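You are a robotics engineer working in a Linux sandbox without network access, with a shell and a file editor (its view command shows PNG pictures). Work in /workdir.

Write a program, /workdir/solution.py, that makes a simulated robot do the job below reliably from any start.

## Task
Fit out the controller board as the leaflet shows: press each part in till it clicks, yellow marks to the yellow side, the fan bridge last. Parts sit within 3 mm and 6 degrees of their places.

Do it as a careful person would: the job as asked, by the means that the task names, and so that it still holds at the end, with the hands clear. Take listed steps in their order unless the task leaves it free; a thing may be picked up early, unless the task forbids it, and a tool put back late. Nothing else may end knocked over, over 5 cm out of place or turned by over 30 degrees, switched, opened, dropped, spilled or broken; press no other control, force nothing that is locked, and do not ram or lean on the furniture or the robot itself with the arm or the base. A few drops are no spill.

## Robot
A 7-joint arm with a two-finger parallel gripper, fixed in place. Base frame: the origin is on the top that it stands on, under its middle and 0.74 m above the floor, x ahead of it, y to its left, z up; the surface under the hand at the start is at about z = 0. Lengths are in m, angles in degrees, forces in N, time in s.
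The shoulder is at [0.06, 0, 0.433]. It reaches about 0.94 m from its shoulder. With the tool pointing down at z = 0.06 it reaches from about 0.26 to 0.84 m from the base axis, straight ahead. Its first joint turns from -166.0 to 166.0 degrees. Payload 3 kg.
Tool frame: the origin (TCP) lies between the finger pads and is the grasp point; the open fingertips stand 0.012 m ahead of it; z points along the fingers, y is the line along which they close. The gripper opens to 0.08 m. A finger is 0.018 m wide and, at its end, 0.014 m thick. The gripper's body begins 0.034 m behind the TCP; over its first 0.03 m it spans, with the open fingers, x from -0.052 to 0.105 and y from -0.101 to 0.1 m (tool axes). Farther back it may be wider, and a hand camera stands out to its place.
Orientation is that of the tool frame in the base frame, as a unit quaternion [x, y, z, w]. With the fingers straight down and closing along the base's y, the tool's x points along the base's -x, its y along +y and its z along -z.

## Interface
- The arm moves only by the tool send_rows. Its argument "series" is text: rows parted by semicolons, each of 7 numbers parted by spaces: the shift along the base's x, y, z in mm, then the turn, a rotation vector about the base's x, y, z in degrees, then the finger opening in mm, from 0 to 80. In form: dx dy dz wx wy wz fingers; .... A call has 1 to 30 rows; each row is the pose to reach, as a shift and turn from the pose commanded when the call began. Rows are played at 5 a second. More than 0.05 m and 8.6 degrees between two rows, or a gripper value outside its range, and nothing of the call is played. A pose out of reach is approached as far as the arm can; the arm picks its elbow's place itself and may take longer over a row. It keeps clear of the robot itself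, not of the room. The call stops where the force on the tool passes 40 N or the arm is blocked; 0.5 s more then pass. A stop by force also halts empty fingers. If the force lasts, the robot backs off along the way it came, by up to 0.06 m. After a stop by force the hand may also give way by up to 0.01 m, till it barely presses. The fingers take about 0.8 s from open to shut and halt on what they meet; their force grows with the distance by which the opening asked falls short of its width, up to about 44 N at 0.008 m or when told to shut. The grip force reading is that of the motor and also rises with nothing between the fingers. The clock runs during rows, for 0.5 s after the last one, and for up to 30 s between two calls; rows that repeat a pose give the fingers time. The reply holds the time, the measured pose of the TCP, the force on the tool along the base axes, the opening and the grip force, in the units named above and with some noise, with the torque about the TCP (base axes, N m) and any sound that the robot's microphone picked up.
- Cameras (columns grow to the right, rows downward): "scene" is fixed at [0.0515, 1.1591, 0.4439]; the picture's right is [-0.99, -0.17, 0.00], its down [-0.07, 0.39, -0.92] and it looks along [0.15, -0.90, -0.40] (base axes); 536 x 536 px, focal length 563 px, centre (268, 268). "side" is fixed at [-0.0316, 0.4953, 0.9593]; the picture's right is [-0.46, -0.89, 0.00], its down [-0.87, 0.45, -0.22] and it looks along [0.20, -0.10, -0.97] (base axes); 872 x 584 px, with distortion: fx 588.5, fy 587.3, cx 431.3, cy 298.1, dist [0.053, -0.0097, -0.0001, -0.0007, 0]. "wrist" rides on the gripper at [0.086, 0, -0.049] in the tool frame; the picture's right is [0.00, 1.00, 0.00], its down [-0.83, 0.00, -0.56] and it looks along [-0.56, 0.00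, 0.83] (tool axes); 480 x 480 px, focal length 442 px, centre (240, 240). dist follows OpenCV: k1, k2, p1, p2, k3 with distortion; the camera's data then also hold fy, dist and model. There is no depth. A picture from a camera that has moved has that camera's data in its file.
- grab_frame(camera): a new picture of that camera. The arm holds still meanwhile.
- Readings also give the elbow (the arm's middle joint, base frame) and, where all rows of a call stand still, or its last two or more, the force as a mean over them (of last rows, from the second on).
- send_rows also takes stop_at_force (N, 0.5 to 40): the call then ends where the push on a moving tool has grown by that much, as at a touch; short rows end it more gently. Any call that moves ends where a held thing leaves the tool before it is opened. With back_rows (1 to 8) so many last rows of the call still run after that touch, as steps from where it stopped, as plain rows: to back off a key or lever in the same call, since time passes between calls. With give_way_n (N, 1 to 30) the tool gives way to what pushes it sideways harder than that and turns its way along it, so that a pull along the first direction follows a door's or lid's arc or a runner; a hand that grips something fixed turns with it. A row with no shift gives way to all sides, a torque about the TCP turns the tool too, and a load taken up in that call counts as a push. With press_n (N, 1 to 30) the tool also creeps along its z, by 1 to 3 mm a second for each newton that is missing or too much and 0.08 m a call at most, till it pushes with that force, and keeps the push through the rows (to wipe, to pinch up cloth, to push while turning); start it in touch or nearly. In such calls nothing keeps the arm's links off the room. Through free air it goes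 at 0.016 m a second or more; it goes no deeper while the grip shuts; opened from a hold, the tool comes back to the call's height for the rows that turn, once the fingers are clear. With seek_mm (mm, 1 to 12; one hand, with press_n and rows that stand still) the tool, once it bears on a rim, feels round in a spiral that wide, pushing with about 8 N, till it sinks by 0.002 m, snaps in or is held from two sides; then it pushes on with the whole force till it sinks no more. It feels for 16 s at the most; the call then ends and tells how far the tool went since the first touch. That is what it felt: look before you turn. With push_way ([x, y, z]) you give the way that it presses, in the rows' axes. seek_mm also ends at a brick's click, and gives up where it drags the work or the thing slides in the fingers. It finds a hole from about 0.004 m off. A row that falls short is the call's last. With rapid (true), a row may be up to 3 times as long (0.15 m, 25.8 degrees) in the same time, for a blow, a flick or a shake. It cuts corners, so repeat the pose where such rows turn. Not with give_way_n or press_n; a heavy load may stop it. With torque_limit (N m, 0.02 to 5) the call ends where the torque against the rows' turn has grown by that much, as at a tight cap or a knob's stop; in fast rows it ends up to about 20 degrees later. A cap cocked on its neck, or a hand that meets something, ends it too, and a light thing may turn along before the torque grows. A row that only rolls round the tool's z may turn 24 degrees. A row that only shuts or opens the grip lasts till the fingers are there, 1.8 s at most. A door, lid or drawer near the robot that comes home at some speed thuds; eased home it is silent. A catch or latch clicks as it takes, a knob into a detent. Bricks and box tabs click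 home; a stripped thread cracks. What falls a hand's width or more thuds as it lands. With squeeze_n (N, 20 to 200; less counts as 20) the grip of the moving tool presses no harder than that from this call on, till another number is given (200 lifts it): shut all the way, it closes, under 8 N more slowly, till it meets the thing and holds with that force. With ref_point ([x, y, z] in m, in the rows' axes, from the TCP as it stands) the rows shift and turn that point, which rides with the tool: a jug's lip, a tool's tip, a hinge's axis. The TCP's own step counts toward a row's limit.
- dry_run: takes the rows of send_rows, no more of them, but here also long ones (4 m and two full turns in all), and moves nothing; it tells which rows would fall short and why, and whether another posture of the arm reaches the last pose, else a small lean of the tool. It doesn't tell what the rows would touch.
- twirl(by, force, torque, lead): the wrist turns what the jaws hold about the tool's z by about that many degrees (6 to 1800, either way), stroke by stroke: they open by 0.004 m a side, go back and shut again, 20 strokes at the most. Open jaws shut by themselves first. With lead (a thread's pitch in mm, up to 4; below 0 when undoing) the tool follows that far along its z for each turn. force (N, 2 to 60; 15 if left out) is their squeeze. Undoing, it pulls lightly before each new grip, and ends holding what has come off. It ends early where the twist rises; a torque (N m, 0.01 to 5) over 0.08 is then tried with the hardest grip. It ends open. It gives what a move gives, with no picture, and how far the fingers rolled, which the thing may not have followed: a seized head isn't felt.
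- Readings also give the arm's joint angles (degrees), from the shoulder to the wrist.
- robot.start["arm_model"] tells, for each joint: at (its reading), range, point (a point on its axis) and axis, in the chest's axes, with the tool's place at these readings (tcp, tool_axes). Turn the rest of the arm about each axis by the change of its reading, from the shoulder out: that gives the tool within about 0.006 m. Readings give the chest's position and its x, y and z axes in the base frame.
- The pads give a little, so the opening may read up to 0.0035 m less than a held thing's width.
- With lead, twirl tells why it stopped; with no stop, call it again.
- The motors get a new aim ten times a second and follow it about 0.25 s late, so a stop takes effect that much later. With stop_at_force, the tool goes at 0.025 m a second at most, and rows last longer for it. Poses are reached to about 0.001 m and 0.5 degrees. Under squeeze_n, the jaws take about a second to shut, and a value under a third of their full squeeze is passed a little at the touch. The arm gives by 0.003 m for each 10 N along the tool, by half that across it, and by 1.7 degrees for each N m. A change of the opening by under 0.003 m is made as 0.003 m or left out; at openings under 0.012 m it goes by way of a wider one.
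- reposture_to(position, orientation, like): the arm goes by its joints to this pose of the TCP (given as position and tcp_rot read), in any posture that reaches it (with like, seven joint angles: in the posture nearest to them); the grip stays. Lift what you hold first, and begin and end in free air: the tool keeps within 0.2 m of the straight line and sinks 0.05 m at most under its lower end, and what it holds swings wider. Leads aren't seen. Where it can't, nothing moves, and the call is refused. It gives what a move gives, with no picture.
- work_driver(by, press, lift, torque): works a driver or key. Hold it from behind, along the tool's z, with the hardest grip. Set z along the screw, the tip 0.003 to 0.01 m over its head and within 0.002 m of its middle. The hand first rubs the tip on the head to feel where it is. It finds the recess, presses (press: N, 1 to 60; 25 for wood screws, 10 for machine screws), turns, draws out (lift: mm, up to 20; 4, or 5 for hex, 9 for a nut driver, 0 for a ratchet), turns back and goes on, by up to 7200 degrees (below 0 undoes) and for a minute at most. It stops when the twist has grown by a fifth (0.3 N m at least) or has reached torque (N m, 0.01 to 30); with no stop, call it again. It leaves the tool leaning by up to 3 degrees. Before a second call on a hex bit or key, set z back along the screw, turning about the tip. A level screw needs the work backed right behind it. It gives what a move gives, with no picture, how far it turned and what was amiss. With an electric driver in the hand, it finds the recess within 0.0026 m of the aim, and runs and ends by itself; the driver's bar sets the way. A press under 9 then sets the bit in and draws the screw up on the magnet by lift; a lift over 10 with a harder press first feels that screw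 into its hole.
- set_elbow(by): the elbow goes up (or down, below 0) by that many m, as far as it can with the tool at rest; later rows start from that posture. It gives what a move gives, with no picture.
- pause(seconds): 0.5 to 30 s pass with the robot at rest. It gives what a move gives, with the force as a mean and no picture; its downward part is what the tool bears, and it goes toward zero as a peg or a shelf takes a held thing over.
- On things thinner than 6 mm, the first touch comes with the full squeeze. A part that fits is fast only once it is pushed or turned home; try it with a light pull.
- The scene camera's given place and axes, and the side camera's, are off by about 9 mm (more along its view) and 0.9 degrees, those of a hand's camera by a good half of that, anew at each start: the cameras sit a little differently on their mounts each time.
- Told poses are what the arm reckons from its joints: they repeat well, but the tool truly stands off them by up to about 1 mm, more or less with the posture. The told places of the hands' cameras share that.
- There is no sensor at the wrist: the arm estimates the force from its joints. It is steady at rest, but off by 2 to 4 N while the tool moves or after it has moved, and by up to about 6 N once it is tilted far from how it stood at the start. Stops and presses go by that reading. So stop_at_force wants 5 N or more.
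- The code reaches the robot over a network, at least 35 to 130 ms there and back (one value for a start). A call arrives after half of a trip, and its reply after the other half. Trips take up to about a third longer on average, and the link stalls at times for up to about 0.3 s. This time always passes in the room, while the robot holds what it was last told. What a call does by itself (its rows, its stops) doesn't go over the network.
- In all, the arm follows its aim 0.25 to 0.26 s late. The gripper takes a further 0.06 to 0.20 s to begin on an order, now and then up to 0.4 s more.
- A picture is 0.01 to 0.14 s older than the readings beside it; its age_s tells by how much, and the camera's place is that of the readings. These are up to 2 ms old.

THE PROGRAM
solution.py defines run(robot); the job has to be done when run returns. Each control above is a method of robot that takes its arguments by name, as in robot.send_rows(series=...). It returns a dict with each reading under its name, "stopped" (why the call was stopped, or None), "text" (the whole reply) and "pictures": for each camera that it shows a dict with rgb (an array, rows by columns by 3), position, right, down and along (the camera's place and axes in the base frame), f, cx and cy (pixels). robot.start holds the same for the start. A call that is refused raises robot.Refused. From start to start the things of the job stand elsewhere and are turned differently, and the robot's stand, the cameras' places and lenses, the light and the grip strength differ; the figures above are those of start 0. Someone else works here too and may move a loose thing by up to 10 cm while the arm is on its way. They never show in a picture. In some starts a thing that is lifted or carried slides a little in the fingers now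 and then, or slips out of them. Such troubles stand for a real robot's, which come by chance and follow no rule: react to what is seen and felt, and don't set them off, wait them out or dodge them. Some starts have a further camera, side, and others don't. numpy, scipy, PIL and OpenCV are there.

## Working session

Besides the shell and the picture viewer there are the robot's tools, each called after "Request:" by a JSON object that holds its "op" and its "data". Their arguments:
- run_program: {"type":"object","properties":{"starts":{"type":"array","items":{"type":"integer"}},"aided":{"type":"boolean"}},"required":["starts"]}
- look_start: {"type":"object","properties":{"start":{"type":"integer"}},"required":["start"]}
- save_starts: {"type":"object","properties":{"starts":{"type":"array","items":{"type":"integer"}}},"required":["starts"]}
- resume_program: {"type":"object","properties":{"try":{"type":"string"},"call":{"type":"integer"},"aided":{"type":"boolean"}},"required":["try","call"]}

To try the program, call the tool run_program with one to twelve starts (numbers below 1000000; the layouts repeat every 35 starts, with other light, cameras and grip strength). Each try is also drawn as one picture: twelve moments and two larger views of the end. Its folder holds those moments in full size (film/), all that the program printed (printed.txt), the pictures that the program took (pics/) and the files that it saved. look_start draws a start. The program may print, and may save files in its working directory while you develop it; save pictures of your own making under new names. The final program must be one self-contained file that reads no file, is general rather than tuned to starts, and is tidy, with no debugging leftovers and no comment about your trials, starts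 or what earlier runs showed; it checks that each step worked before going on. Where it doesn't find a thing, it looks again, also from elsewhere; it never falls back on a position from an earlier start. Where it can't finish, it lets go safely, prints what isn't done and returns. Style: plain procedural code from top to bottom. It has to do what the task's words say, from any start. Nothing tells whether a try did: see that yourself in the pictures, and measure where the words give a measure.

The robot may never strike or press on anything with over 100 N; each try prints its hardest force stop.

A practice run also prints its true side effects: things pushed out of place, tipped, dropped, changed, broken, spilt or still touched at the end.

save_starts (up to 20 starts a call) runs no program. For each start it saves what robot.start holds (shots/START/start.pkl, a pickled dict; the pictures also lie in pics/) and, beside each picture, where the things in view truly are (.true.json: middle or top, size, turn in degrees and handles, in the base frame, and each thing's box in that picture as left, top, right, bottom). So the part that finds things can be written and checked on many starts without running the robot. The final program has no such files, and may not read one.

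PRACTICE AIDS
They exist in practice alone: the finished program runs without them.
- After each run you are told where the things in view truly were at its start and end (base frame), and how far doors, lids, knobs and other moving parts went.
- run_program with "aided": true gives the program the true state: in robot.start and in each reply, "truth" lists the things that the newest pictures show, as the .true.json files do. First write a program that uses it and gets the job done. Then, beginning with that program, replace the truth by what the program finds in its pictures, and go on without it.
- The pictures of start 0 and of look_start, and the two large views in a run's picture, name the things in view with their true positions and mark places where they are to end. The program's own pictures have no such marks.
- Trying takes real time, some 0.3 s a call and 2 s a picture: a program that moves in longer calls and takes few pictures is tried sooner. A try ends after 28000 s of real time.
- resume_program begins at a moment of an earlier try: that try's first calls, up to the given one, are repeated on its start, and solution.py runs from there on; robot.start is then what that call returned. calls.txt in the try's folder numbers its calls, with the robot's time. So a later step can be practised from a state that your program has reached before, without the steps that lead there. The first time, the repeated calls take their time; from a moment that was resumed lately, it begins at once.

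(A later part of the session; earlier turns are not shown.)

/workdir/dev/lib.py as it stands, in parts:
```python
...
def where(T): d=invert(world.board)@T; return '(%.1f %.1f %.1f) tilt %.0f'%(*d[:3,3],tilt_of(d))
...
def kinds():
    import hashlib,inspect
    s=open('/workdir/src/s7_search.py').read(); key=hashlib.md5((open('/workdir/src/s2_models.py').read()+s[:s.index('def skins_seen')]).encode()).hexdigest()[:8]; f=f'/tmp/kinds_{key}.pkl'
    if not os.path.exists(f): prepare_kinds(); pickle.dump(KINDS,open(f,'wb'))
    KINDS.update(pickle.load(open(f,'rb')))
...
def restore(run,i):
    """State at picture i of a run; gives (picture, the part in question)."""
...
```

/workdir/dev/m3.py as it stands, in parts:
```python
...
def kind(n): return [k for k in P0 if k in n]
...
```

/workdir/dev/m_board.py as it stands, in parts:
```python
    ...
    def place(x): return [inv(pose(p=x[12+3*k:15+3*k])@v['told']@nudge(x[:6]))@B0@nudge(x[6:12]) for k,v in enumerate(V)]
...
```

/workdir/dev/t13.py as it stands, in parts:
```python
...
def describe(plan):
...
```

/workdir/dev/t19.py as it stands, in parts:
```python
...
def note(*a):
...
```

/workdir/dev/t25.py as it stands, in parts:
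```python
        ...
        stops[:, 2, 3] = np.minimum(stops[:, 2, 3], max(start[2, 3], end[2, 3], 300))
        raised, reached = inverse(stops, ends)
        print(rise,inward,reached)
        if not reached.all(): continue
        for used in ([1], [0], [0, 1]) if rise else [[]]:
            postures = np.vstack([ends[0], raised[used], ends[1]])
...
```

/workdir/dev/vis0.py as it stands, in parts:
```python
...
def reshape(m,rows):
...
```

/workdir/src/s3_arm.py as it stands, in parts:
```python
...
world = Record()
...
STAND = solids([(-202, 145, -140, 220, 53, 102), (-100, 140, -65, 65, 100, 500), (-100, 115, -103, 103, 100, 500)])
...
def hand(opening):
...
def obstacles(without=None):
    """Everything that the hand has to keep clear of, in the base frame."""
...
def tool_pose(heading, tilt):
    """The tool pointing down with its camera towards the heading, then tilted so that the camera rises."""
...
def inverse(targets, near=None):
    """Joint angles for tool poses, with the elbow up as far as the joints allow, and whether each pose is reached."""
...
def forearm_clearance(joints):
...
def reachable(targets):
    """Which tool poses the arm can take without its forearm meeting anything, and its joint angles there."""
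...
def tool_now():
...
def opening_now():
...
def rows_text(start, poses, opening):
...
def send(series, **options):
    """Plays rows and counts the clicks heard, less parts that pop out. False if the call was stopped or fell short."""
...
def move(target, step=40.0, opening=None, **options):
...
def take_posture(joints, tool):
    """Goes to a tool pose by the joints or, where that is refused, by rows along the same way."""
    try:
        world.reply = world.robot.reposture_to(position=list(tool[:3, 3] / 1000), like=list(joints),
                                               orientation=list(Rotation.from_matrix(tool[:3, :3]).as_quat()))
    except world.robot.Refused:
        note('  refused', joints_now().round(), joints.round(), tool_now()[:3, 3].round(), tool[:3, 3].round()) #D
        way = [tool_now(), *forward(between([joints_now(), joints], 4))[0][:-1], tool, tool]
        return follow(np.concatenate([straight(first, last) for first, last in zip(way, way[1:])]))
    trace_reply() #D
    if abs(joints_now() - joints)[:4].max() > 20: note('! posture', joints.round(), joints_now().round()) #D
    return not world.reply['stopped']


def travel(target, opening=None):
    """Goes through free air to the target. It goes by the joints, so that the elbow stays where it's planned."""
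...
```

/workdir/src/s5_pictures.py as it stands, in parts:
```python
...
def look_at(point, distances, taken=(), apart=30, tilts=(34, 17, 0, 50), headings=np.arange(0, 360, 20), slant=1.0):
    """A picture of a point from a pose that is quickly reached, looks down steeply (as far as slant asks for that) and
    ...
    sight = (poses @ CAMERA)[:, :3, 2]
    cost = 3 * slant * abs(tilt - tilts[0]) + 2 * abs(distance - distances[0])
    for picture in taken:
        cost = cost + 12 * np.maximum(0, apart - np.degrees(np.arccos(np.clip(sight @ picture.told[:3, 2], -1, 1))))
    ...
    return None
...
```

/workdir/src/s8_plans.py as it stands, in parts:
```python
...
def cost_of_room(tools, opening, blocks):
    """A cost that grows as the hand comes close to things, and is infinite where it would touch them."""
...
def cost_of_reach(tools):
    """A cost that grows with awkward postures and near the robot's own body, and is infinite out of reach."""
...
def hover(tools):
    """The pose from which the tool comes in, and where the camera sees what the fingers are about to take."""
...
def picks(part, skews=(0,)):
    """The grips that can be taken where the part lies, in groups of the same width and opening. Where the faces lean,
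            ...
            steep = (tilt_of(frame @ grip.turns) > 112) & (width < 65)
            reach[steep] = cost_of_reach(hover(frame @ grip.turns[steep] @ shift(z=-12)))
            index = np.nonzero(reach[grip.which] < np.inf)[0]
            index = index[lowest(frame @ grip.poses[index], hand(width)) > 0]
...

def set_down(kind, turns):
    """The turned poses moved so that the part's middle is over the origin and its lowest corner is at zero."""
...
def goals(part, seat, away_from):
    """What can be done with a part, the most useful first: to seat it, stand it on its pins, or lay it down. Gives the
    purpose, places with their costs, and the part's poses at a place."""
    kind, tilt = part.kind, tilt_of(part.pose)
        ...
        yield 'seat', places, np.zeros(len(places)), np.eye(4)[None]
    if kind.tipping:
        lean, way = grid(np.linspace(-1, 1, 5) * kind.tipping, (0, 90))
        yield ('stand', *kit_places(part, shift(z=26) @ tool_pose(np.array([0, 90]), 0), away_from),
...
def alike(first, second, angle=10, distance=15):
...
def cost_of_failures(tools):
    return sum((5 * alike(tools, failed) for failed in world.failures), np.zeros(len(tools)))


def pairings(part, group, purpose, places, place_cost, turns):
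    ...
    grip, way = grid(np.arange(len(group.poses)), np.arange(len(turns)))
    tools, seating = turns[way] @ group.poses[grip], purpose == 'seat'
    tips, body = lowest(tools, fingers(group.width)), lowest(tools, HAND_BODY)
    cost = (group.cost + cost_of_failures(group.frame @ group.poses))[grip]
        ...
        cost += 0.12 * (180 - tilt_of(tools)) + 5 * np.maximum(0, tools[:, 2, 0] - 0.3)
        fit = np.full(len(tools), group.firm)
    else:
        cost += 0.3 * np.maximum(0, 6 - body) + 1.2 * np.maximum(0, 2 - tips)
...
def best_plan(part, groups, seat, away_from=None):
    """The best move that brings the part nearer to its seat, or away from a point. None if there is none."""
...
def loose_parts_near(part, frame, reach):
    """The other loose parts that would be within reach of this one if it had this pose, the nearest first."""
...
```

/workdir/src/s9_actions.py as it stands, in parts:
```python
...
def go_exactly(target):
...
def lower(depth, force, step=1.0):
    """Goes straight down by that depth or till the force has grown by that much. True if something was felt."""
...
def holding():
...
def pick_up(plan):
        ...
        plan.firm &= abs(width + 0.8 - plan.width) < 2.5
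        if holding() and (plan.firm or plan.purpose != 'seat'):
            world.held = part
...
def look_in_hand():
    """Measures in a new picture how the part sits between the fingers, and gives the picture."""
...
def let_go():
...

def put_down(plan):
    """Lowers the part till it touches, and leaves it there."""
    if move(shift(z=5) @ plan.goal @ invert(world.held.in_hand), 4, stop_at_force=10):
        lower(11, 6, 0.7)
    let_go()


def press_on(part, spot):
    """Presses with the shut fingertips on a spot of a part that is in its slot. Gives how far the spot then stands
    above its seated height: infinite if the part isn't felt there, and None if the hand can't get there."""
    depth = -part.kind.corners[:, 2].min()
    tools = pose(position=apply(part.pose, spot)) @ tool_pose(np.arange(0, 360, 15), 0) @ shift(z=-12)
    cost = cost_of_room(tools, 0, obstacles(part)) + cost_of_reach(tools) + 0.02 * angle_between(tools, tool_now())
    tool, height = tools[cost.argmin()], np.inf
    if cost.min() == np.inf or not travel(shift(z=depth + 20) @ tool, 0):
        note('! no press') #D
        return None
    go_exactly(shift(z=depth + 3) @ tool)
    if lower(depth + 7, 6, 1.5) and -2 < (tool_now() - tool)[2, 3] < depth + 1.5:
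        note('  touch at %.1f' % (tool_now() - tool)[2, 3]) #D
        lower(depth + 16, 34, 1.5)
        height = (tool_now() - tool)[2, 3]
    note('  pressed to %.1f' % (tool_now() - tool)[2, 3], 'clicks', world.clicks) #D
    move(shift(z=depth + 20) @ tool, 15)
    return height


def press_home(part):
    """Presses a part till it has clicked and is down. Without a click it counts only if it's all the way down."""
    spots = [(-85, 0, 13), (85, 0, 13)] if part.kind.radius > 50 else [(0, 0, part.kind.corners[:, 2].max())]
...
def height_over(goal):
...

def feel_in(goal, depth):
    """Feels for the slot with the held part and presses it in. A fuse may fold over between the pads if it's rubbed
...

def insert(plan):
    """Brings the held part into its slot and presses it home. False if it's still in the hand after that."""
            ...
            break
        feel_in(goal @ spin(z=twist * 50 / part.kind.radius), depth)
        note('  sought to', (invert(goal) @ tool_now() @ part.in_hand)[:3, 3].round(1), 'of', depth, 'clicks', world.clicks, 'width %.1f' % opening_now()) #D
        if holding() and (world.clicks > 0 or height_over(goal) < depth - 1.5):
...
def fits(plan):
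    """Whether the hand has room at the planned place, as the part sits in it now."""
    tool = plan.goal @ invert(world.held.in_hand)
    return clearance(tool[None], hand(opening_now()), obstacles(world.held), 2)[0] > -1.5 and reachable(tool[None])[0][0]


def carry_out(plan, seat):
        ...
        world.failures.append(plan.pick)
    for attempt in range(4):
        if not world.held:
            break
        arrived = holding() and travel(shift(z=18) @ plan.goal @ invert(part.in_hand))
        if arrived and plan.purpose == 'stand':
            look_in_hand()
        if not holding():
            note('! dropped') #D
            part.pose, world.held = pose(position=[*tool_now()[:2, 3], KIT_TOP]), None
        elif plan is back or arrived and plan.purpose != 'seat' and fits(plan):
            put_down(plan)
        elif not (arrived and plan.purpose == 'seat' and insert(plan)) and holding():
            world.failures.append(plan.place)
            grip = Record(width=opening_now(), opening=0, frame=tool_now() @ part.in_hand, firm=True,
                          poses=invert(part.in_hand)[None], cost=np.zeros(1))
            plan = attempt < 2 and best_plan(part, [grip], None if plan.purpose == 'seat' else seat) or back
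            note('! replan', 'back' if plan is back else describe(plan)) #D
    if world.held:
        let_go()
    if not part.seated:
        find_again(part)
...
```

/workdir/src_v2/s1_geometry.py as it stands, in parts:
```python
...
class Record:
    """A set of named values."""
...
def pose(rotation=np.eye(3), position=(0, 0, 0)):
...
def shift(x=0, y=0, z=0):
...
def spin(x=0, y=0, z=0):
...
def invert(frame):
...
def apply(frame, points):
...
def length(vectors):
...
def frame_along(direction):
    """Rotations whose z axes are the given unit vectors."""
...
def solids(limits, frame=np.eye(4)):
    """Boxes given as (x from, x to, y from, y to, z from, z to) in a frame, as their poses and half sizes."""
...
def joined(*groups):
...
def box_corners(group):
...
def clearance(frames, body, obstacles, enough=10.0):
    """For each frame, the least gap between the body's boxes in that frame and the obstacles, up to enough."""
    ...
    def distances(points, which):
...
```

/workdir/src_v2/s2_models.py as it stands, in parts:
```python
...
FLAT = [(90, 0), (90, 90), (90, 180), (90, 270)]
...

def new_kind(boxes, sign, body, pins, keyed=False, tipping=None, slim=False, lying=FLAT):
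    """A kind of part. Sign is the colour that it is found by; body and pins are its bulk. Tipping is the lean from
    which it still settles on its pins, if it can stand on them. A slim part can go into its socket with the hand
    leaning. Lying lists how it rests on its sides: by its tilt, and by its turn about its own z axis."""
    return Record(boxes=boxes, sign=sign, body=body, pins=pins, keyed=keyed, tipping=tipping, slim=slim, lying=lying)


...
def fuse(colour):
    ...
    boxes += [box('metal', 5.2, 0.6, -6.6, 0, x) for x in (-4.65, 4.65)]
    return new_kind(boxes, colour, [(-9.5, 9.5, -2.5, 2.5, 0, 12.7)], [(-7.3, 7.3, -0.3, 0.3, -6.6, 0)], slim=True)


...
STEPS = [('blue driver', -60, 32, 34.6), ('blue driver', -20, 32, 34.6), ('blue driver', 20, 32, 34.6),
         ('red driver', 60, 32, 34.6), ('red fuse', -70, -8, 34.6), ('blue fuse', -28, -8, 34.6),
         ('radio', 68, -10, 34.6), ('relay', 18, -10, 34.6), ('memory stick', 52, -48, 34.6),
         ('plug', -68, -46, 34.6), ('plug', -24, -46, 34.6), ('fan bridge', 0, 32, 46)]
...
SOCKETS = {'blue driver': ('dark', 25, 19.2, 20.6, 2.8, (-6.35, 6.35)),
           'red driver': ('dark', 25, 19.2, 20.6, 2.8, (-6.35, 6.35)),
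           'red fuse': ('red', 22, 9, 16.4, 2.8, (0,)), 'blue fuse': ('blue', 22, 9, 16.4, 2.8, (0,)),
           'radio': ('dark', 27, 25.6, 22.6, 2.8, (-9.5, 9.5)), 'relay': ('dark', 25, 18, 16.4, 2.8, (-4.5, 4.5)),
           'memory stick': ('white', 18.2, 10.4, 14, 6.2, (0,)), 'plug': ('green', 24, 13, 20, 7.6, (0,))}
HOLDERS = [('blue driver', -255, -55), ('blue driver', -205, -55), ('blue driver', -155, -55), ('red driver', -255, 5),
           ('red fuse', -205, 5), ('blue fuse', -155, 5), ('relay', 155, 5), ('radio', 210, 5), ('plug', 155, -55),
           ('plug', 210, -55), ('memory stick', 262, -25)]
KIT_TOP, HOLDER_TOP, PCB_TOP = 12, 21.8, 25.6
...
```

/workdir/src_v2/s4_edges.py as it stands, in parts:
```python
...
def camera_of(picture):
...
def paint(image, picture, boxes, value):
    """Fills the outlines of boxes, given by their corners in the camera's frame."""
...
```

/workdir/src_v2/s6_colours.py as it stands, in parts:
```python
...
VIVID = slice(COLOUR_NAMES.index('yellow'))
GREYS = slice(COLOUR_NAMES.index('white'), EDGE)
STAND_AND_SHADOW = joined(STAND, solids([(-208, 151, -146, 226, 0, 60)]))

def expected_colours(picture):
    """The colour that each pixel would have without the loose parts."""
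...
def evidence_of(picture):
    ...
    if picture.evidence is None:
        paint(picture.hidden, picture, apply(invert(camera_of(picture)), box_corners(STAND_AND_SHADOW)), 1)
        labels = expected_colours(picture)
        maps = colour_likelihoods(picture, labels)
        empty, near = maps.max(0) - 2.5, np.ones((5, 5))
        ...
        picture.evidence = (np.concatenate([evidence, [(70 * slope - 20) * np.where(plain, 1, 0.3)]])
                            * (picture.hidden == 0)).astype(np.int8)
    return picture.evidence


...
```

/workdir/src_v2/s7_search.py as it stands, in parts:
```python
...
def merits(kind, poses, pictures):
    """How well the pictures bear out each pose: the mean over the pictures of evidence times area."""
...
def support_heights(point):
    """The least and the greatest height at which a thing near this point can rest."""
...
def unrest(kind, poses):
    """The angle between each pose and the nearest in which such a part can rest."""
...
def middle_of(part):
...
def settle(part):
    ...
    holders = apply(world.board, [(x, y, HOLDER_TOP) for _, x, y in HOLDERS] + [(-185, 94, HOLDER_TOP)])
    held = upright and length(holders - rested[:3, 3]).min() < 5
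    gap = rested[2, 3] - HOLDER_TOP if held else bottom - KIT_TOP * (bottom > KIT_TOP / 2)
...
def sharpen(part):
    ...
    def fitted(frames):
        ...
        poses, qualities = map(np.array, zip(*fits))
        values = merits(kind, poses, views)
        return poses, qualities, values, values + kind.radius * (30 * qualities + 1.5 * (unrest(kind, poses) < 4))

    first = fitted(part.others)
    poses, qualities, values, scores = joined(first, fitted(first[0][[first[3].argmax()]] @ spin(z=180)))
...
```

```bash
cd /workdir; for r in 49 56; do grep -n -B6 -A5 -E 'passed|40 N|blocked' runs/034_start$r/log.txt | cut -c1-200 | head -40; echo; done; grep -c refused runs/034_*/log.txt; grep -h '^!' runs/034_*/log.txt | sed 's/\[.*//; s/(.*//' | sort | uniq -c; grep -h 'in hand' runs/034_*/log.txt | sed 's/.* q //' | cut -c1-4 | sort -n | uniq -c | head -12
```

```text
161-  touch at 0.7 
162-   > in row 12: the force on the tool changed by as much as was asked  [-2.  1.  2.] 
163-    lower 22.6 z 59.70 True 
164-  pressed to 0.1 clicks 1 
165-plan blue fuse seat w19 o29 c29.9 pick -27 place +63 at (-28.0 -8.0 34.6) tilt 0 t=834 [p78 t74]
166-  check moved [ 0.4 -0.  -0.7] 0.0 [147. 150.  84.  85.  53.] [0.18 0.18 0.08 0.08 0.07] [p79 t74]
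167:   > in row 1: the force on the tool passed its limit at 40 N (the readings are from af  [-2.  4.  2.] 
168-  grip 17.8 of 19.0 room 1.4 off [ 1.1  0.7 -0.8] 
169-  in hand [0. 0. 0.] [-0.1  0.1  0. ] q 0.12 [p80 t75]
170-  board [ 0.5 -0.2 -0.2] [-0.1 -0.1  0.1] q 0.41 
171-   > in row 7: the force on the tool changed by as much as was asked  [ 3.  3. -3.] 
172-    lower 4.5 z 51.20 True 

257-   > in row 10: the force on the tool changed by as much as was asked  [-0.  0.  5.] 
258-    lower 22.8 z 61.00 True 
259-  pressed to 1.3 clicks 1 
260-  seen plug (159.8 28.2 19.4) tilt 90 merit 411.0 0.29  [p95 t89]
261-plan plug lay w21 o31 c11.4 pick +0 place +0 at (242.4 94.0 18.5) tilt 90 t=1131 [p95 t91]
262-  check moved [-0.1  0.6 -0.1] 1.0 [529. 529. 368. 308. 304.] [0.29 0.29 0.15 0.2  0.16] [p96 t91]
263:   > in row 1: the force on the tool passed its limit at 40 N (the readings are from af  [ 1. -1. -0.] 
264-  grip 19.8 of 20.6 room 10.0 off [-0.3 -0.2  0.3] 
265-   > in row 8: the force on the tool changed by as much as was asked  [0. 0. 4.] 
266-    lower 11.0 z 34.10 True 
267-  seen plug (242.7 92.9 19.4) tilt 90 merit 470.0 0.36  [p98 t92]
268-plan plug stand w21 o31 c5.9 pick +57 place -33 at (234.0 94.0 18.8) tilt 0 t=1161 [p98 t94]

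runs/034_start35/log.txt:1
runs/034_start37/log.txt:5
runs/034_start43/log.txt:3
runs/034_start49/log.txt:4
runs/034_start50/log.txt:1
runs/034_start52/log.txt:3
runs/034_start53/log.txt:1
runs/034_start54/log.txt:2
runs/034_start55/log.txt:2
runs/034_start56/log.txt:3
runs/034_start57/log.txt:4
runs/034_start58/log.txt:1
      1 ! FAILED memory stick 
      1 ! FAILED plug 
      1 ! FAILED red driver 
      1 ! FAILED red fuse 
      4 ! dropped 
      7 ! look around 
      1 ! no grip 
     18 ! no plan for red driver 
     21 ! no route 
      4 ! overview 
      1 ! posture 
      1 ! replan lay w39 o0 c4.1 pick -24 place +50 at 
      1 ! replan stand w19 o0 c7.3 pick -37 place +52 at 
      1 ! replan stand w19 o0 c7.7 pick +55 place -34 at 
      3 0.01
      1 0.03
      1 0.05
      1 0.06
      4 0.07
      3 0.08
      3 0.09
      1 0.10
      2 0.11
      4 0.12
     10 0.13
      1 0.14
```

```bash
cd /workdir; for f in runs/034_*/log.txt; do awk -v f=${f:14:2} '/^plan/{p=$0} /in hand/{split($0,a," q "); if (a[2]+0<0.1){getline n; getline m; print f, substr(p,1,60), "| q", a[2], "|", substr(n,1,50), "|", substr(m,1,40)}}' $f; done; grep -n -B3 -A3 -E '! (replan|no grip|posture)' runs/034_*/log.txt | cut -c15-190; grep -n -B2 -A1 'no route' runs/034_*/log.txt | grep -v start43 | cut -c15-150
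```

```text
35 plan blue driver stand w11 o21 c14.0 pick +57 place -41 at ( | q 0.07 [p16 t6] |    > in row 12: the force on the tool changed by a |     lower 11.0 z 41.80 True 
35 plan blue fuse seat w19 o29 c16.8 pick +57 place -33 at (-28 | q 0.09 [p58 t53] |   board [-0.  -0.2 -0. ] [ 0.2 -0.1 -0.1] q 0.30  |    > in row 7: the force on the tool cha
35 plan plug seat w21 o31 c4.1 pick -0 place +0 at (-24.0 -46.0 | q 0.01 [p96 t96] |   board [-1.  -0.4  0.3] [-0.1  0.4  0.3] q 0.25  |    > in row 10: it sank and bears again,
37 plan blue driver stand w14 o24 c14.6 pick +61 place -35 at ( | q 0.05 [p13 t3] |    > in row 12: the force on the tool changed by a |     lower 11.0 z 38.30 True 
43 plan fan bridge seat w40 o50 c3.1 pick -0 place +0 at (-0.0  | q 0.01 [p135 t139] |   board [-0.8 -0.2  0. ] [-0.2  0.2  0. ] q 0.28  |    > in row 10: it sank and bears again,
49 plan blue driver stand w14 o24 c14.3 pick +58 place -38 at ( | q 0.08 [p27 t18] |    > in row 1: the held thing left the tool  [-2.  |   seen blue driver (260.3 102.6 19.5) ti
49 plan plug stand w21 o31 c13.6 pick +45 place -41 at (222.1 5 | q 0.07 [p95 t94] |    > in row 9: the force on the tool changed by as |     lower 11.0 z 36.20 True 
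49 plan fan bridge seat w40 o50 c3.1 pick -0 place +0 at (0.0 3 | q 0.03 [p110 t111] |   board [ 0.9 -1.4  0. ] [-0.3 -0.3 -0.2] q 0.20  |    > in row 10: it sank and bears again,
50 plan plug stand w21 o31 c12.5 pick -27 place +59 at (270.2 5 | q 0.07 [p79 t79] |    > in row 11: the force on the tool changed by a |     lower 11.0 z 32.90 True 
50 plan plug seat w21 o31 c4.0 pick +0 place +0 at (-68.0 -46.0 | q 0.08 [p83 t83] |   board [-0.4  0.1  0.6] [0.  0.  0.2] q 0.32  |    > in row 10: it sank and bears again,
52 plan blue driver stand w14 o24 c13.1 pick +61 place -35 at ( | q 0.01 [p16 t6] |    > in row 12: the force on the tool changed by a |     lower 11.0 z 36.60 True 
53 plan fan bridge seat w40 o50 c3.1 pick -0 place +0 at (-0.0  | q 0.06 [p101 t97] |   board [-1.1  0.   0.1] [0.1 0.2 0.1] q 0.22  |    > in row 10: it sank and bears again,
54 plan blue fuse seat w5 o15 c4.0 pick -0 place +0 at (-28.0 - | q 0.09 [p85 t78] |   board [ 0.2 -0.3  0.4] [-0.1 -0.   0. ] q 0.30  |     lower 4.5 z 57.10 False 
55 plan red driver seat w11 o21 c4.4 pick +0 place +0 at (60.0  | q 0.08 [p44 t37] |   board [-0.3 -0.2  0.1] [-0.   0.1  0.1] q 0.26  |    > in row 10: it sank and bears again,
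56 plan plug seat w21 o31 c4.0 pick -0 place +0 at (-24.0 -46.0 | q 0.07 [p104 t99] |   board [-1.6 -0.2  0. ] [-0.1  0.5  0.5] q 0.24  |    > in row 10: it sank and bears again,
57 plan red fuse seat w19 o29 c5.7 pick +0 place +0 at (-70.0 - | q 0.09 [p59 t56] |   board [0. 0. 0.] [ 0.1 -0.2  0.1] q 0.36  |     lower 4.5 z 51.30 False 
37/log.txt-275-  refused [ 104.   37.  -20.  133.  107.  -31. -202.] [ 87.  26. -12. 134.  55.   0. -69.] [306. 373. 188.] [280. 505. 181.] 
37/log.txt-276-  refused [  53.   36.   23.  109.  134.  -22. -160.] [ 67.  15.  -0. 135.   0.  30.  67.] [280. 506. 181.] [262. 470. 221.] 
37/log.txt-277-   >  out of reach, approached as far as the arm can: row 11 (row 11: joint 5, 6 at its end (1 is at the shoulder); short by 0.004 m and 3.0 degrees) [ 2. -1. -2
37/log.txt:278:! replan lay w39 o0 c4.1 pick -24 place +50 at (229.8 53.8 23.8) tilt 50 [p101 t100]
37/log.txt-279-   > in row 9: the force on the tool changed by as much as was asked  [ 2. -2.  2.] 
37/log.txt-280-    lower 11.0 z 43.30 True 
37/log.txt-281-  seen fan bridge (224.8 48.9 19.6) tilt 42 merit 3628.0 0.27  [p103 t100]

43/log.txt-38-  check moved [-0.1  0.4  0. ] 1.0 [477. 478. 365. 343. 330.] [0.41 0.41 0.31 0.35 0.34] [p20 t11]
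43/log.txt-39-  grip 19.1 of 20.2 room 8.8 off [-0.3 -0.3  0.2] 
43/log.txt-40-! no route [p20 t12]
43/log.txt:41:! replan stand w19 o0 c7.7 pick +55 place -34 at (-233.1 -86.9 19.4) tilt 14 [p20 t12]
43/log.txt-42-  in hand [0.2 0.1 0.2] [ 0.  -0.1 -0. ] q 0.37 [p21 t12]
43/log.txt-43-   > in row 12: the force on the tool changed by as much as was asked  [-1.  0.  2.] 
43/log.txt-44-    lower 11.0 z 28.90 True 

57/log.txt-16-  check moved [-0.7  0.  -0.5] 1.0 [367. 445. 346. 322. 260.] [0.27 0.27 0.25 0.23 0.18] [p12 t2]
57/log.txt-17-  grip 20.8 of 22.0 room 1.9 off [-0.8  0.4  0.5] 
57/log.txt-18-   >  thing left the tool  [ 1. -3. -0.] 
57/log.txt:19:! posture [  2.  19.   2. 161.   6.  -7.  28.] [ 12.  30.   2. 138.   8.   6.   9.] [p12 t3]
57/log.txt-20-! dropped [p12 t3]
57/log.txt-21-  seen red fuse (-23.4 93.8 14.5) tilt 90 merit 304.0 0.41  [p14 t3]
57/log.txt-22-  seen blue driver (11.8 97.4 22.9) tilt 105 merit 267.0 0.27  [p14 t5]

58/log.txt-16-  check moved [-0.1 -0.   0.2] 0.0 [285. 285. 186. 159. 129.] [0.4  0.4  0.35 0.34 0.29] [p12 t2]
58/log.txt-17-  grip 19.4 of 20.2 room 4.5 off [-0.2 -0.8  0.4] 
58/log.txt-18-! no route [p12 t3]
58/log.txt:19:! replan stand w19 o0 c7.3 pick -37 place +52 at (-174.0 -87.2 19.4) tilt 14 [p12 t3]
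58/log.txt-20-  in hand [ 0.2 -0.   0.1] [0.  0.1 0.2] q 0.32 [p13 t3]
58/log.txt-21-   > in row 12: the force on the tool changed by as much as was asked  [-1. -2.  0.] 
58/log.txt-22-    lower 11.0 z 29.40 True 

58/log.txt-93-plan red driver lay w20 o30 c11.0 pick -1 place -1 at (-222.0 -81.1 20.7) tilt 103 t=458 [p41 t35]
58/log.txt-94-  check moved [ 0.2 -0.  -0.1] 0.0 [502. 502. 309. 293. 322.] [0.4  0.4  0.32 0.28 0.32] [p42 t35]
58/log.txt-95-   > in row 6: the force on the tool changed by as much as was asked  [-2.  1.  0.] 
58/log.txt:96:! no grip [0.2 0.5 4.6] [p42 t36]
58/log.txt-97-  seen red driver (-226.7 -84.9 20.0) tilt 103 merit 330.0 0.38  [p44 t36]
58/log.txt-98-plan red driver lay w20 o30 c18.8 pick -2 place -2 at (-246.0 -81.1 20.7) tilt 103 t=485 [p44 t38]
58/log.txt-99-  check moved [-0.1 -0.3 -0.2] 0.0 [344. 344. 235. 218. 120.] [0.35 0.35 0.29 0.29 0.25] [p45 t38]



49/log.txt-145-  check moved [-0.2  0.   0. ] 0.0 [517. 517. 275. 501. 314.] [0.41 0.41 0.2  0.41 0.25] [p77 t71]
49/log.txt-146-  grip 18.0 of 19.0 room 1.0 off [ 0.3  0.7 -0.8] 
49/log.txt:147:! no route [p77 t72]
49/log.txt-148-  in hand [ 0.1 -0.1  0.1] [-0.   0.4  0. ] q 0.29 [p78 t72]

57/log.txt-186-  seen radio (221.4 -20.3 20.3) tilt 12 merit 443.0 0.35  [p74 t68]
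57/log.txt-187-  seen blue fuse (-0.7 147.2 2.5) tilt 90 merit 317.0 0.37  [p76 t70]
57/log.txt:188:! no route [p77 t72]
57/log.txt-189-  seen memory stick (261.8 -25.0 21.9) tilt 0 merit 196.0 0.31  [p78 t72]

58/log.txt-16-  check moved [-0.1 -0.   0.2] 0.0 [285. 285. 186. 159. 129.] [0.4  0.4  0.35 0.34 0.29] [p12 t2]
58/log.txt-17-  grip 19.4 of 20.2 room 4.5 off [-0.2 -0.8  0.4] 
58/log.txt:18:! no route [p12 t3]
58/log.txt-19-! replan stand w19 o0 c7.3 pick -37 place +52 at (-174.0 -87.2 19.4) tilt 14 [p12 t3]
```

```bash
cd /workdir; cp -r src src_v3; python - <<'E'
import re
def sub(f,a,b):
    s=open('src/'+f).read(); assert s.count(a)==1,(f,a,s.count(a)); open('src/'+f,'w').write(s.replace(a,b))
# route
sub('s3_arm.py',"""        raised, reached = inverse(stops, ends)
        if not reached.all():
            continue
""","""        raised = inverse(stops, ends)[0]
""")
sub('s3_arm.py',"""    except world.robot.Refused:
        note('  refused', joints""","""    except world.robot.Refused:
        note('  refused', str(__import__('sys').exc_info()[1])[:150], joints""")
# stand shadow
sub('s6_colours.py',"STAND_AND_SHADOW = joined(STAND, solids([(-208, 151, -146, 226, 0, 60)]))","UNDER_STAND = solids([(-208, 151, -146, 226, 0, 60)])")
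sub('s6_colours.py',"""        paint(picture.hidden, picture, apply(invert(camera_of(picture)), box_corners(STAND_AND_SHADOW)), 1)
        labels = expected_colours(picture)
""","""        labels, shadow = expected_colours(picture), np.zeros_like(picture.hidden)
        for mask, boxes in ((picture.hidden, (STAND[0], STAND[1] + 2)), (shadow, UNDER_STAND)):
            paint(mask, picture, apply(invert(camera_of(picture)), box_corners(boxes)), 1)
""")
sub('s6_colours.py',"""                            * (picture.hidden == 0)).astype(np.int8)
""","""                            * (picture.hidden == 0)).astype(np.int8)
        picture.evidence[VIVID.stop:, shadow > 0] = 0
""")
sub('s5_pictures.py',"""    cost = 3 * slant * abs(tilt - tilts[0]) + 2 * abs(distance - distances[0])
""","""    behind_stand = clearance(pose(frame_along(-sight), point), solids([(-12, 12, -12, 12, 0, 300)]), STAND) < 0
    cost = 3 * slant * abs(tilt - tilts[0]) + 2 * abs(distance - distances[0]) + 200 * behind_stand
""")
# sharpen floor
sub('s7_search.py',"""        values = merits(kind, poses, views)
        return poses, qualities, values, values + kind.radius * (30 * qualities + 1.5 * (unrest(kind, poses) < 4))
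""","""        values = merits(kind, poses, views)
        sunk = np.clip(support_heights(middle_of(part))[0] - apply(poses, kind.corners)[..., 2].min(1) - 3, 0, 3)
        return poses, qualities, values, values + kind.radius * (30 * qualities + 1.5 * (unrest(kind, poses) < 4) - sunk)
""")
sub('s7_search.py',"length(holders - rested[:3, 3]).min() < 5","length(holders - rested[:3, 3]).min() < 10")
# reach at the pick too
sub('s8_plans.py',"""            reach[steep] = cost_of_reach(hover(frame @ grip.turns[steep] @ shift(z=-12)))
""","""            tools = frame @ grip.turns[steep] @ shift(z=-8)
            reach[steep] = np.maximum(cost_of_reach(tools), cost_of_reach(hover(tools)))
""")
sub('s8_plans.py',"""    return sum((5 * alike(tools, failed) for failed in world.failures), np.zeros(len(tools)))
""","""    \"\"\"A cost for tool poses like those that have failed; after three failures it's infinite.\"\"\"
    count = sum((alike(tools, failed) for failed in world.failures), np.zeros(len(tools)))
    return np.where(count < 3, 5 * count, np.inf)
""")
# fuses by way of a holder
sub('s2_models.py',"""def new_kind(boxes, sign, body, pins, keyed=False, tipping=None, slim=False, lying=FLAT):
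    \"\"\"A kind of part. Sign is the colour that it is found by; body and pins are its bulk. Tipping is the lean from
    which it still settles on its pins, if it can stand on them. A slim part can go into its socket with the hand
    leaning. Lying lists how it rests on its sides: by its tilt, and by its turn about its own z axis.\"\"\"
    return Record(boxes=boxes, sign=sign, body=body, pins=pins, keyed=keyed, tipping=tipping, slim=slim, lying=lying)
""","""def new_kind(boxes, sign, body, pins, keyed=False, tipping=None, slim=False, flat=False, lying=FLAT):
    \"\"\"A kind of part. Sign is the colour that it is found by; body and pins are its bulk. Tipping is the lean from
    which it still settles on its pins, if it can stand on them. A slim part can go into its socket with the hand
    leaning. A flat one is pressed in only when held by its broad faces, since it would fold over between the pads
    otherwise. Lying lists how it rests on its sides: by its tilt, and by its turn about its own z axis.\"\"\"
    return Record(boxes=boxes, sign=sign, body=body, pins=pins, keyed=keyed, tipping=tipping, slim=slim, flat=flat,
                  lying=lying)
""")
sub('s2_models.py',"""[(-7.3, 7.3, -0.3, 0.3, -6.6, 0)], slim=True)""","""[(-7.3, 7.3, -0.3, 0.3, -6.6, 0)],
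                    slim=True, flat=True)""")
sub('s8_plans.py',"""    \"\"\"What can be done with a part, the most useful first: to seat it, stand it on its pins, or lay it down. Gives the
    purpose, places with their costs, and the part's poses at a place.\"\"\"""","""    \"\"\"What can be done with a part, the most useful first: to seat it, to stand it in the slot of an empty holder or on
    its pins, or to lay it down. Gives the purpose, places with their costs, and the part's poses at a place.\"\"\"""")
sub('s8_plans.py',"""    if kind.tipping:
        lean""","""    if seat and kind.flat:
        yield ('slot', *slot_places(part), np.eye(4)[None])
    if kind.tipping:
        lean""")
sub('s8_plans.py',"""def set_down(kind, turns):""","""def slot_places(part):
    \"\"\"Free places in the long slots of the drivers' holders from which the hand can take the part by its faces.\"\"\"
    slots = [shift(x, y + row, HOLDER_TOP) for name, x, y in HOLDERS if 'driver' in name for row in SOCKETS[name][5]]
    places, blocks = (world.board @ np.array(slots)[:, None] @ spin(z=[0, 180])).reshape(-1, 4, 4), obstacles(part)
    places = places[clearance(shift(z=2) @ places, solids(part.kind.body), blocks, 1) > 0]
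    tools = places @ shift(z=16) @ tool_pose(0, 0)
    cost = np.min([cost_of_room(tools @ spin(z=way), 15, blocks) + cost_of_reach(tools @ spin(z=way))
                   for way in (0, 180)], 0)
    return places[cost < np.inf], cost[cost < np.inf]


def set_down(kind, turns):""")
sub('s8_plans.py',"""    tools, seating = turns[way] @ group.poses[grip], purpose == 'seat'
""","""    tools, seating = turns[way] @ group.poses[grip], purpose in ('seat', 'slot')
""")
sub('s8_plans.py',"""        fit = np.full(len(tools), group.firm)
""","""        fit = np.full(len(tools), group.firm and not (purpose == 'seat' and part.kind.flat and group.width > 8))
""")
sub('s9_actions.py',"""        if holding() and (plan.firm or plan.purpose != 'seat'):""","""        if holding() and (plan.firm or plan.purpose not in ('seat', 'slot')):""")
sub('s9_actions.py',"""def put_down(plan):
    \"\"\"Lowers the part till it touches, and leaves it there.\"\"\"
    if move(shift(z=5) @ plan.goal @ invert(world.held.in_hand), 4, stop_at_force=10):
        lower(11, 6, 0.7)
    let_go()
""","""def put_down(plan):
    \"\"\"Lowers the part till it touches, and leaves it there. False if the hand has no room for that.\"\"\"
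    if plan.purpose == 'stand':
        look_in_hand()
    if plan.purpose != 'back' and not fits(plan):
        return False
    if move(shift(z=5) @ plan.goal @ invert(world.held.in_hand), 4, stop_at_force=10):
        lower(11, 6, 0.7)
    let_go()
    return True


def dip_in(plan):
    \"\"\"Dips the held part here and there across a holder's slot till it sinks in, and leaves it there. False if it
    doesn't sink in.\"\"\"
    part, depth = world.held, -world.held.kind.corners[:, 2].min()
    look_in_hand()
    for aside in np.array([1, -0.4, 2.4, -1.8, 3.8]) * np.copysign(1, part.in_hand[2, 1]):
        if not fits(plan):
            break
        go_exactly(shift(z=depth + 2.5) @ plan.goal @ shift(y=aside) @ invert(part.in_hand))
        lower(depth + 2, 6, 0.7)
        note('  dipped at %.1f to %.1f' % (aside, height_over(plan.goal))) #D
        if height_over(plan.goal) < depth / 2:
            let_go()
            return True
        move(shift(z=depth + 3.5 - height_over(plan.goal)) @ tool_now())
    return False
""")
s=open('src/s9_actions.py').read()
a=s.index('def feel_in('); b=s.index('def insert(')
open('src/s9_actions.py','w').write(s[:a]+s[b:])
sub('s9_actions.py',"""        feel_in(goal @ spin(z=twist * 50 / part.kind.radius), depth)
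""","""        go_exactly(shift(z=depth + 1.5) @ goal @ spin(z=twist * 50 / part.kind.radius) @ invert(part.in_hand))
        send(rows_text(tool_now(), np.array([tool_now()] * 10), 0), press_n=30, seek_mm=2.5, push_way=[0, 0, -1])
""")
sub('s9_actions.py',"""    \"\"\"Brings the held part into its slot and presses it home. False if it's still in the hand after that.\"\"\"""","""    \"\"\"Feels for the socket's slot with the held part and presses it home. False if it's still in the hand then.\"\"\"""")
sub('s9_actions.py',"""    \"\"\"Whether the hand has room at the planned place, as the part sits in it now.\"\"\"
    tool = plan.goal @ invert(world.held.in_hand)
    return clearance(tool[None], hand(opening_now()), obstacles(world.held), 2)[0] > -1.5 and reachable(tool[None])[0][0]
""","""    \"\"\"Whether the part is still held, and the hand has room at the planned place as the part sits in it now.\"\"\"
    tools = (plan.goal @ invert(world.held.in_hand))[None]
    room = clearance(tools, hand(opening_now()), obstacles(world.held), 2)[0]
    return holding() and room > -1.5 and reachable(tools)[0][0]
""")
sub('s9_actions.py',"""    for attempt in range(4):
        if not world.held:
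            break
        arrived = holding() and travel(shift(z=18) @ plan.goal @ invert(part.in_hand))
        if arrived and plan.purpose == 'stand':
            look_in_hand()
        if not holding():
            note('! dropped') #D
            part.pose, world.held = pose(position=[*tool_now()[:2, 3], KIT_TOP]), None
        elif plan is back or arrived and plan.purpose != 'seat' and fits(plan):
            put_down(plan)
        elif not (arrived and plan.purpose == 'seat' and insert(plan)) and holding():
            world.failures.append(plan.place)
            grip = Record(width=opening_now(), opening=0, frame=tool_now() @ part.in_hand, firm=True,
                          poses=invert(part.in_hand)[None], cost=np.zeros(1))
            plan = attempt < 2 and best_plan(part, [grip], None if plan.purpose == 'seat' else seat) or back
            note('! replan', 'back' if plan is back else describe(plan)) #D
    if world.held:
        let_go()
""","""    for attempt in range(4):
        if not world.held:
            break
        arrived = holding() and travel(shift(z=18) @ plan.goal @ invert(part.in_hand))
        deliver = {'seat': insert, 'slot': dip_in}.get(plan.purpose, put_down)
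        if holding() and (arrived or plan is back) and deliver(plan):
            break
        if holding():
            world.failures.append(plan.place)
            grip = Record(width=opening_now(), opening=0, frame=tool_now() @ part.in_hand, firm=True,
                          poses=invert(part.in_hand)[None], cost=np.zeros(1))
            plan = attempt < 2 and best_plan(part, [grip], None if plan.purpose == 'seat' else seat) or back
            note('! replan', 'back' if plan is back else describe(plan)) #D
        else:
            note('! dropped') #D
            part.pose, world.held = pose(position=[*tool_now()[:2, 3], KIT_TOP]), None
""")
E
export OMP_NUM_THREADS=1 OPENBLAS_NUM_THREADS=1; python dev/t13.py 034_start54 43 "red driver"; python dev/t13.py 034_start57 54 "red fuse" "blue fuse"; python dev/t25.py 034_start43 100 plug | tail -22
```

```text
leaflet [-30.02 160.7 ] [ 0. -0.  5.] cloth 1
red driver (-315.7 72.0 7.3) tilt 94 -> None 4.8s
   in the way None
leaflet [ 20.03 184.45] [-0.  -0.   1.5] cloth 1
blue fuse (-0.7 147.7 0.5) tilt 71 -> lay w19 o24 c32.8 pick +23 place +42 at (279.1 93.2 14.5) tilt 90 2.2s
red fuse (243.6 93.3 14.6) tilt 90 -> slot w19 o29 c16.8 pick +57 place -33 at (-255.0 11.3 21.8) tilt 0 1.9s
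(154.0 64.5 18.2) tilt 90 [254.54 365.82  18.5 ]
end [[ -0.48   0.86   0.18 241.78]
 [  0.8    0.51  -0.31 387.38]
 [ -0.36   0.    -0.93  73.58]
 [  0.     0.     0.     1.  ]] joints (array([[115.43,  43.4 , -37.42, 135.96,  26.77,  27.3 , 116.  ]]), array([ True])) now [ 75.5  33.8   0.1 132.1 -49.4  42.  -19.1] [219.1 396.5  79.6]
clear at end [10.] [10.]
0 0 [ True  True]
    [] -11.4 32 68 10.0 20.3
30 0 [ True False]
60 0 [ True False]
80 0.4 [ True False]
130 0.3 [ True False]
150 0.7 [ True False]
220 1 [ True False]
```

```bash
cd /workdir; export OMP_NUM_THREADS=1 OPENBLAS_NUM_THREADS=1; python dev/t27.py 034_start54 43 "red driver" 2>&1 | cut -c1-220 | tail; cat > dev/t31.py <<'E'
from lib import *
kinds()
run,i,name=sys.argv[1],int(sys.argv[2]),sys.argv[3]; pic,_=restore(run,i); world.held=None; world.failures=[]
part=[p for p in world.parts if p.kind.name==name and not p.seated][0]
m=middle_of(part); b=np.degrees(np.arctan2(m[1],m[0]))
for t in (0,10,20,30,40,50,60):
    T=np.array([pose(position=m+[0,0,5])@spin(z=b)@spin(y=-t)@tool_pose(h,0) for h in range(0,360,45)])
    a,j=reachable(T); print(t,a*1,inverse(T)[1]*1,forearm_clearance(j).round(),j[0].round())
print([ (f[1].shape) for f in world.furniture], invert(world.board)@world.furniture[2][0])
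E
python dev/t31.py 034_start54 43 "red driver"
```

```text
0 [0 0 0 0 0 0 0 0] [0 0 0 0 0 0 0 0] [10. 10. 10. 10. 10. 10. 10. 10.] [  72.   87.   -1.   36.    1.   53. -176.]
10 [0 0 0 0 0 0 0 0] [0 0 0 0 0 0 0 0] [10. 10. 10. 10. 10. 10. 10. 10.] [  72.   96.   -1.   16.   -0.   53. -176.]
20 [1 0 1 1 1 1 1 1] [1 0 1 1 1 1 1 1] [10. 10. 10. 10. 10. 10. 10. 10.] [  72.   92.   -0.   35.   -2.   33. -174.]
30 [1 1 1 1 1 1 1 1] [1 1 1 1 1 1 1 1] [10. 10. 10. 10. 10. 10. 10. 10.] [  72.   86.   -1.   50.   -5.   13. -171.]
40 [0 0 0 0 0 0 0 0] [1 1 1 1 1 1 1 1] [-8. -2. -8. -8. -8. -8. -8. -8.] [  74.   88.   -5.   54.   -3.   -1. -169.]
50 [0 0 0 0 0 0 0 0] [1 1 1 1 1 1 1 1] [-43. -41. -43. -43. -43. -43. -43. -43.] [  77.   93.   -7.   50.   11.  -13. -179.]
60 [0 0 0 0 0 0 0 0] [0 0 0 0 0 0 0 0] [-37. -33. -37. -37. -37. -37. -37. -37.] [  78.   96.  -11.   45.   12.  -22. -176.]
[(41, 3), (1, 3), (1, 3), (48, 3)] [[[   1.     -0.01    0.   1295.86]
  [   0.01    1.      0.   1041.62]
  [  -0.     -0.      1.    999.04]
  [   0.      0.      0.      1.  ]]]
```

```bash
cd /workdir; export OMP_NUM_THREADS=1 OPENBLAS_NUM_THREADS=1; cat > dev/t31.py <<'E'
from lib import *
import lib
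kinds()
run,i,name=sys.argv[1],int(sys.argv[2]),sys.argv[3]; pic,_=restore(run,i); world.held=None; world.failures=[]
part=[p for p in world.parts if p.kind.name==name and not p.seated][0]
print([(o.kind.name,where(o.pose),o.sure) for o in loose_parts_near(part,part.pose,130)])
cr=lib.cost_of_reach
def show(tag):
  for sk in (0,-56,-42,-28,-14,14,28,42,56):
    G=picks(part,(sk,))
    for g in G:
        T=g.frame@g.poses; out=np.degrees(np.arcsin(T[:,:2,2]@middle_of(part)[:2]/length(middle_of(part)[:2])))
        print(tag,sk,round(g.width),round(g.opening),len(T),'outward %.0f..%.0f'%(out.min(),out.max()),'reach',reachable(T)[0].sum())
lib.cost_of_reach=lambda T: np.zeros(len(T)); show('all')
world.parts=[part]; show('alone')
world.furniture=world.furniture[:3]; show('nocloth')
E
python dev/t31.py 034_start54 43 "red driver"
```

```text
[('fan bridge', '(-187.5 95.0 18.2) tilt 0', False)]
all -56 29 39 4 outward -24..-18 reach 0
all -56 29 39 2415 outward -29..20 reach 9
all -42 29 39 875 outward -25..15 reach 0
all -42 29 34 146 outward -18..13 reach 0
all -28 27 32 50 outward -11..-7 reach 0
all 14 26 36 122 outward -45..3 reach 0
all 14 26 31 63 outward -42..-3 reach 0
all 28 28 38 716 outward -35..13 reach 0
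all 28 28 33 27 outward -27..10 reach 0
all 42 29 39 844 outward -30..16 reach 0
all 42 29 34 16 outward -20..11 reach 0
all 56 28 38 190 outward -24..8 reach 0
all 56 28 33 104 outward -20..8 reach 0
alone -56 29 39 4 outward -24..-18 reach 0
alone -56 29 39 2503 outward -29..20 reach 17
alone -42 29 39 894 outward -25..15 reach 0
alone -42 29 34 147 outward -18..13 reach 0
alone -28 27 32 50 outward -11..-7 reach 0
alone 14 26 36 122 outward -45..3 reach 0
alone 14 26 31 63 outward -42..-3 reach 0
alone 28 28 38 719 outward -35..13 reach 0
alone 28 28 33 27 outward -27..10 reach 0
alone 42 29 39 878 outward -30..16 reach 0
alone 42 29 34 17 outward -20..11 reach 0
alone 56 28 38 190 outward -24..8 reach 0
alone 56 28 33 104 outward -20..8 reach 0
nocloth -56 29 39 4 outward -24..-18 reach 0
nocloth -56 29 39 3147 outward -50..20 reach 17
nocloth -42 29 39 1260 outward -42..15 reach 0
nocloth -42 29 34 177 outward -36..13 reach 0
nocloth -28 27 32 52 outward -32..-7 reach 0
nocloth 14 26 36 157 outward -54..3 reach 0
nocloth 14 26 31 79 outward -57..-3 reach 0
nocloth 28 28 38 1008 outward -55..13 reach 0
nocloth 28 28 33 44 outward -52..10 reach 0
nocloth 42 29 39 1293 outward -48..16 reach 0
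nocloth 42 29 34 28 outward -44..11 reach 0
nocloth 56 28 38 375 outward -39..8 reach 0
nocloth 56 28 33 140 outward -39..8 reach 0
```

```bash
cd /workdir; export OMP_NUM_THREADS=1 OPENBLAS_NUM_THREADS=1; cat > dev/t31.py <<'E'
from lib import *
import lib
kinds()
run,i,name=sys.argv[1],int(sys.argv[2]),sys.argv[3]; pic,_=restore(run,i); world.held=None; world.failures=[]
part=[p for p in world.parts if p.kind.name==name and not p.seated][0]
seat=[s[1:] for s in STEPS if s[0]==name][-1]
def show(tag,sks):
  for sk in sks:
    t=time.time(); G=picks(part,(sk,))
    for g in G:
        T=g.frame@g.poses; out=np.degrees(np.arcsin(T[:,:2,2]@middle_of(part)[:2]/length(middle_of(part)[:2])))
        k=g.cost.argmin()
        print(tag,sk,round(g.width),round(g.opening),len(T),'outward %.0f..%.0f'%(out.min(),out.max()),'reach',reachable(T)[0].sum(),'cost %.1f'%g.cost.min(),(invert(T[k])@np.r_[middle_of(part),1])[:3],'%.1fs'%(time.time()-t))
show('all',np.arange(-84,85,7))
P=part.pose
for d in ((0,10),(0,20),(-20,0),(-40,0),(-70,0),(-20,10)):
    part.pose=shift(*d)@P; show(d,(0,))
E
python dev/t31.py 034_start54 43 "red driver"
```

```text
all -56 29 39 5 outward 20..20 reach 2 cost 21.1 [-9.1   0.    6.52] 0.2s
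all -49 29 39 87 outward 19..24 reach 67 cost 19.0 [-9.1   0.    6.52] 0.2s
all -49 29 34 8 outward 19..19 reach 8 cost 24.4 [-2.81  0.    8.72] 0.2s
all 35 29 39 13 outward 18..18 reach 0 cost 23.0 [-10.4   -0.     7.98] 0.3s
all 35 29 34 1 outward 20..20 reach 0 cost 29.7 [-10.51  -0.     5.96] 0.3s
(0, 10) 0 22 32 6 outward 24..24 reach 4 cost 20.2 [-10.51  -0.    11.46] 0.3s
(0, 10) 0 22 27 9 outward 24..27 reach 9 cost 23.0 [-7.87 -0.   11.46] 0.3s
(0, 20) 0 22 32 35 outward 30..36 reach 26 cost 17.4 [-5.31  0.   11.77] 0.3s
(0, 20) 0 22 27 3 outward 33..36 reach 3 cost 25.1 [-2.63  0.   15.19] 0.3s
(-20, 10) 0 22 32 88 outward 21..33 reach 77 cost 14.8 [-7.79 -0.   11.28] 0.2s
(-20, 10) 0 22 27 32 outward 21..24 reach 31 cost 18.1 [-5.18 -0.   12.38] 0.2s
```

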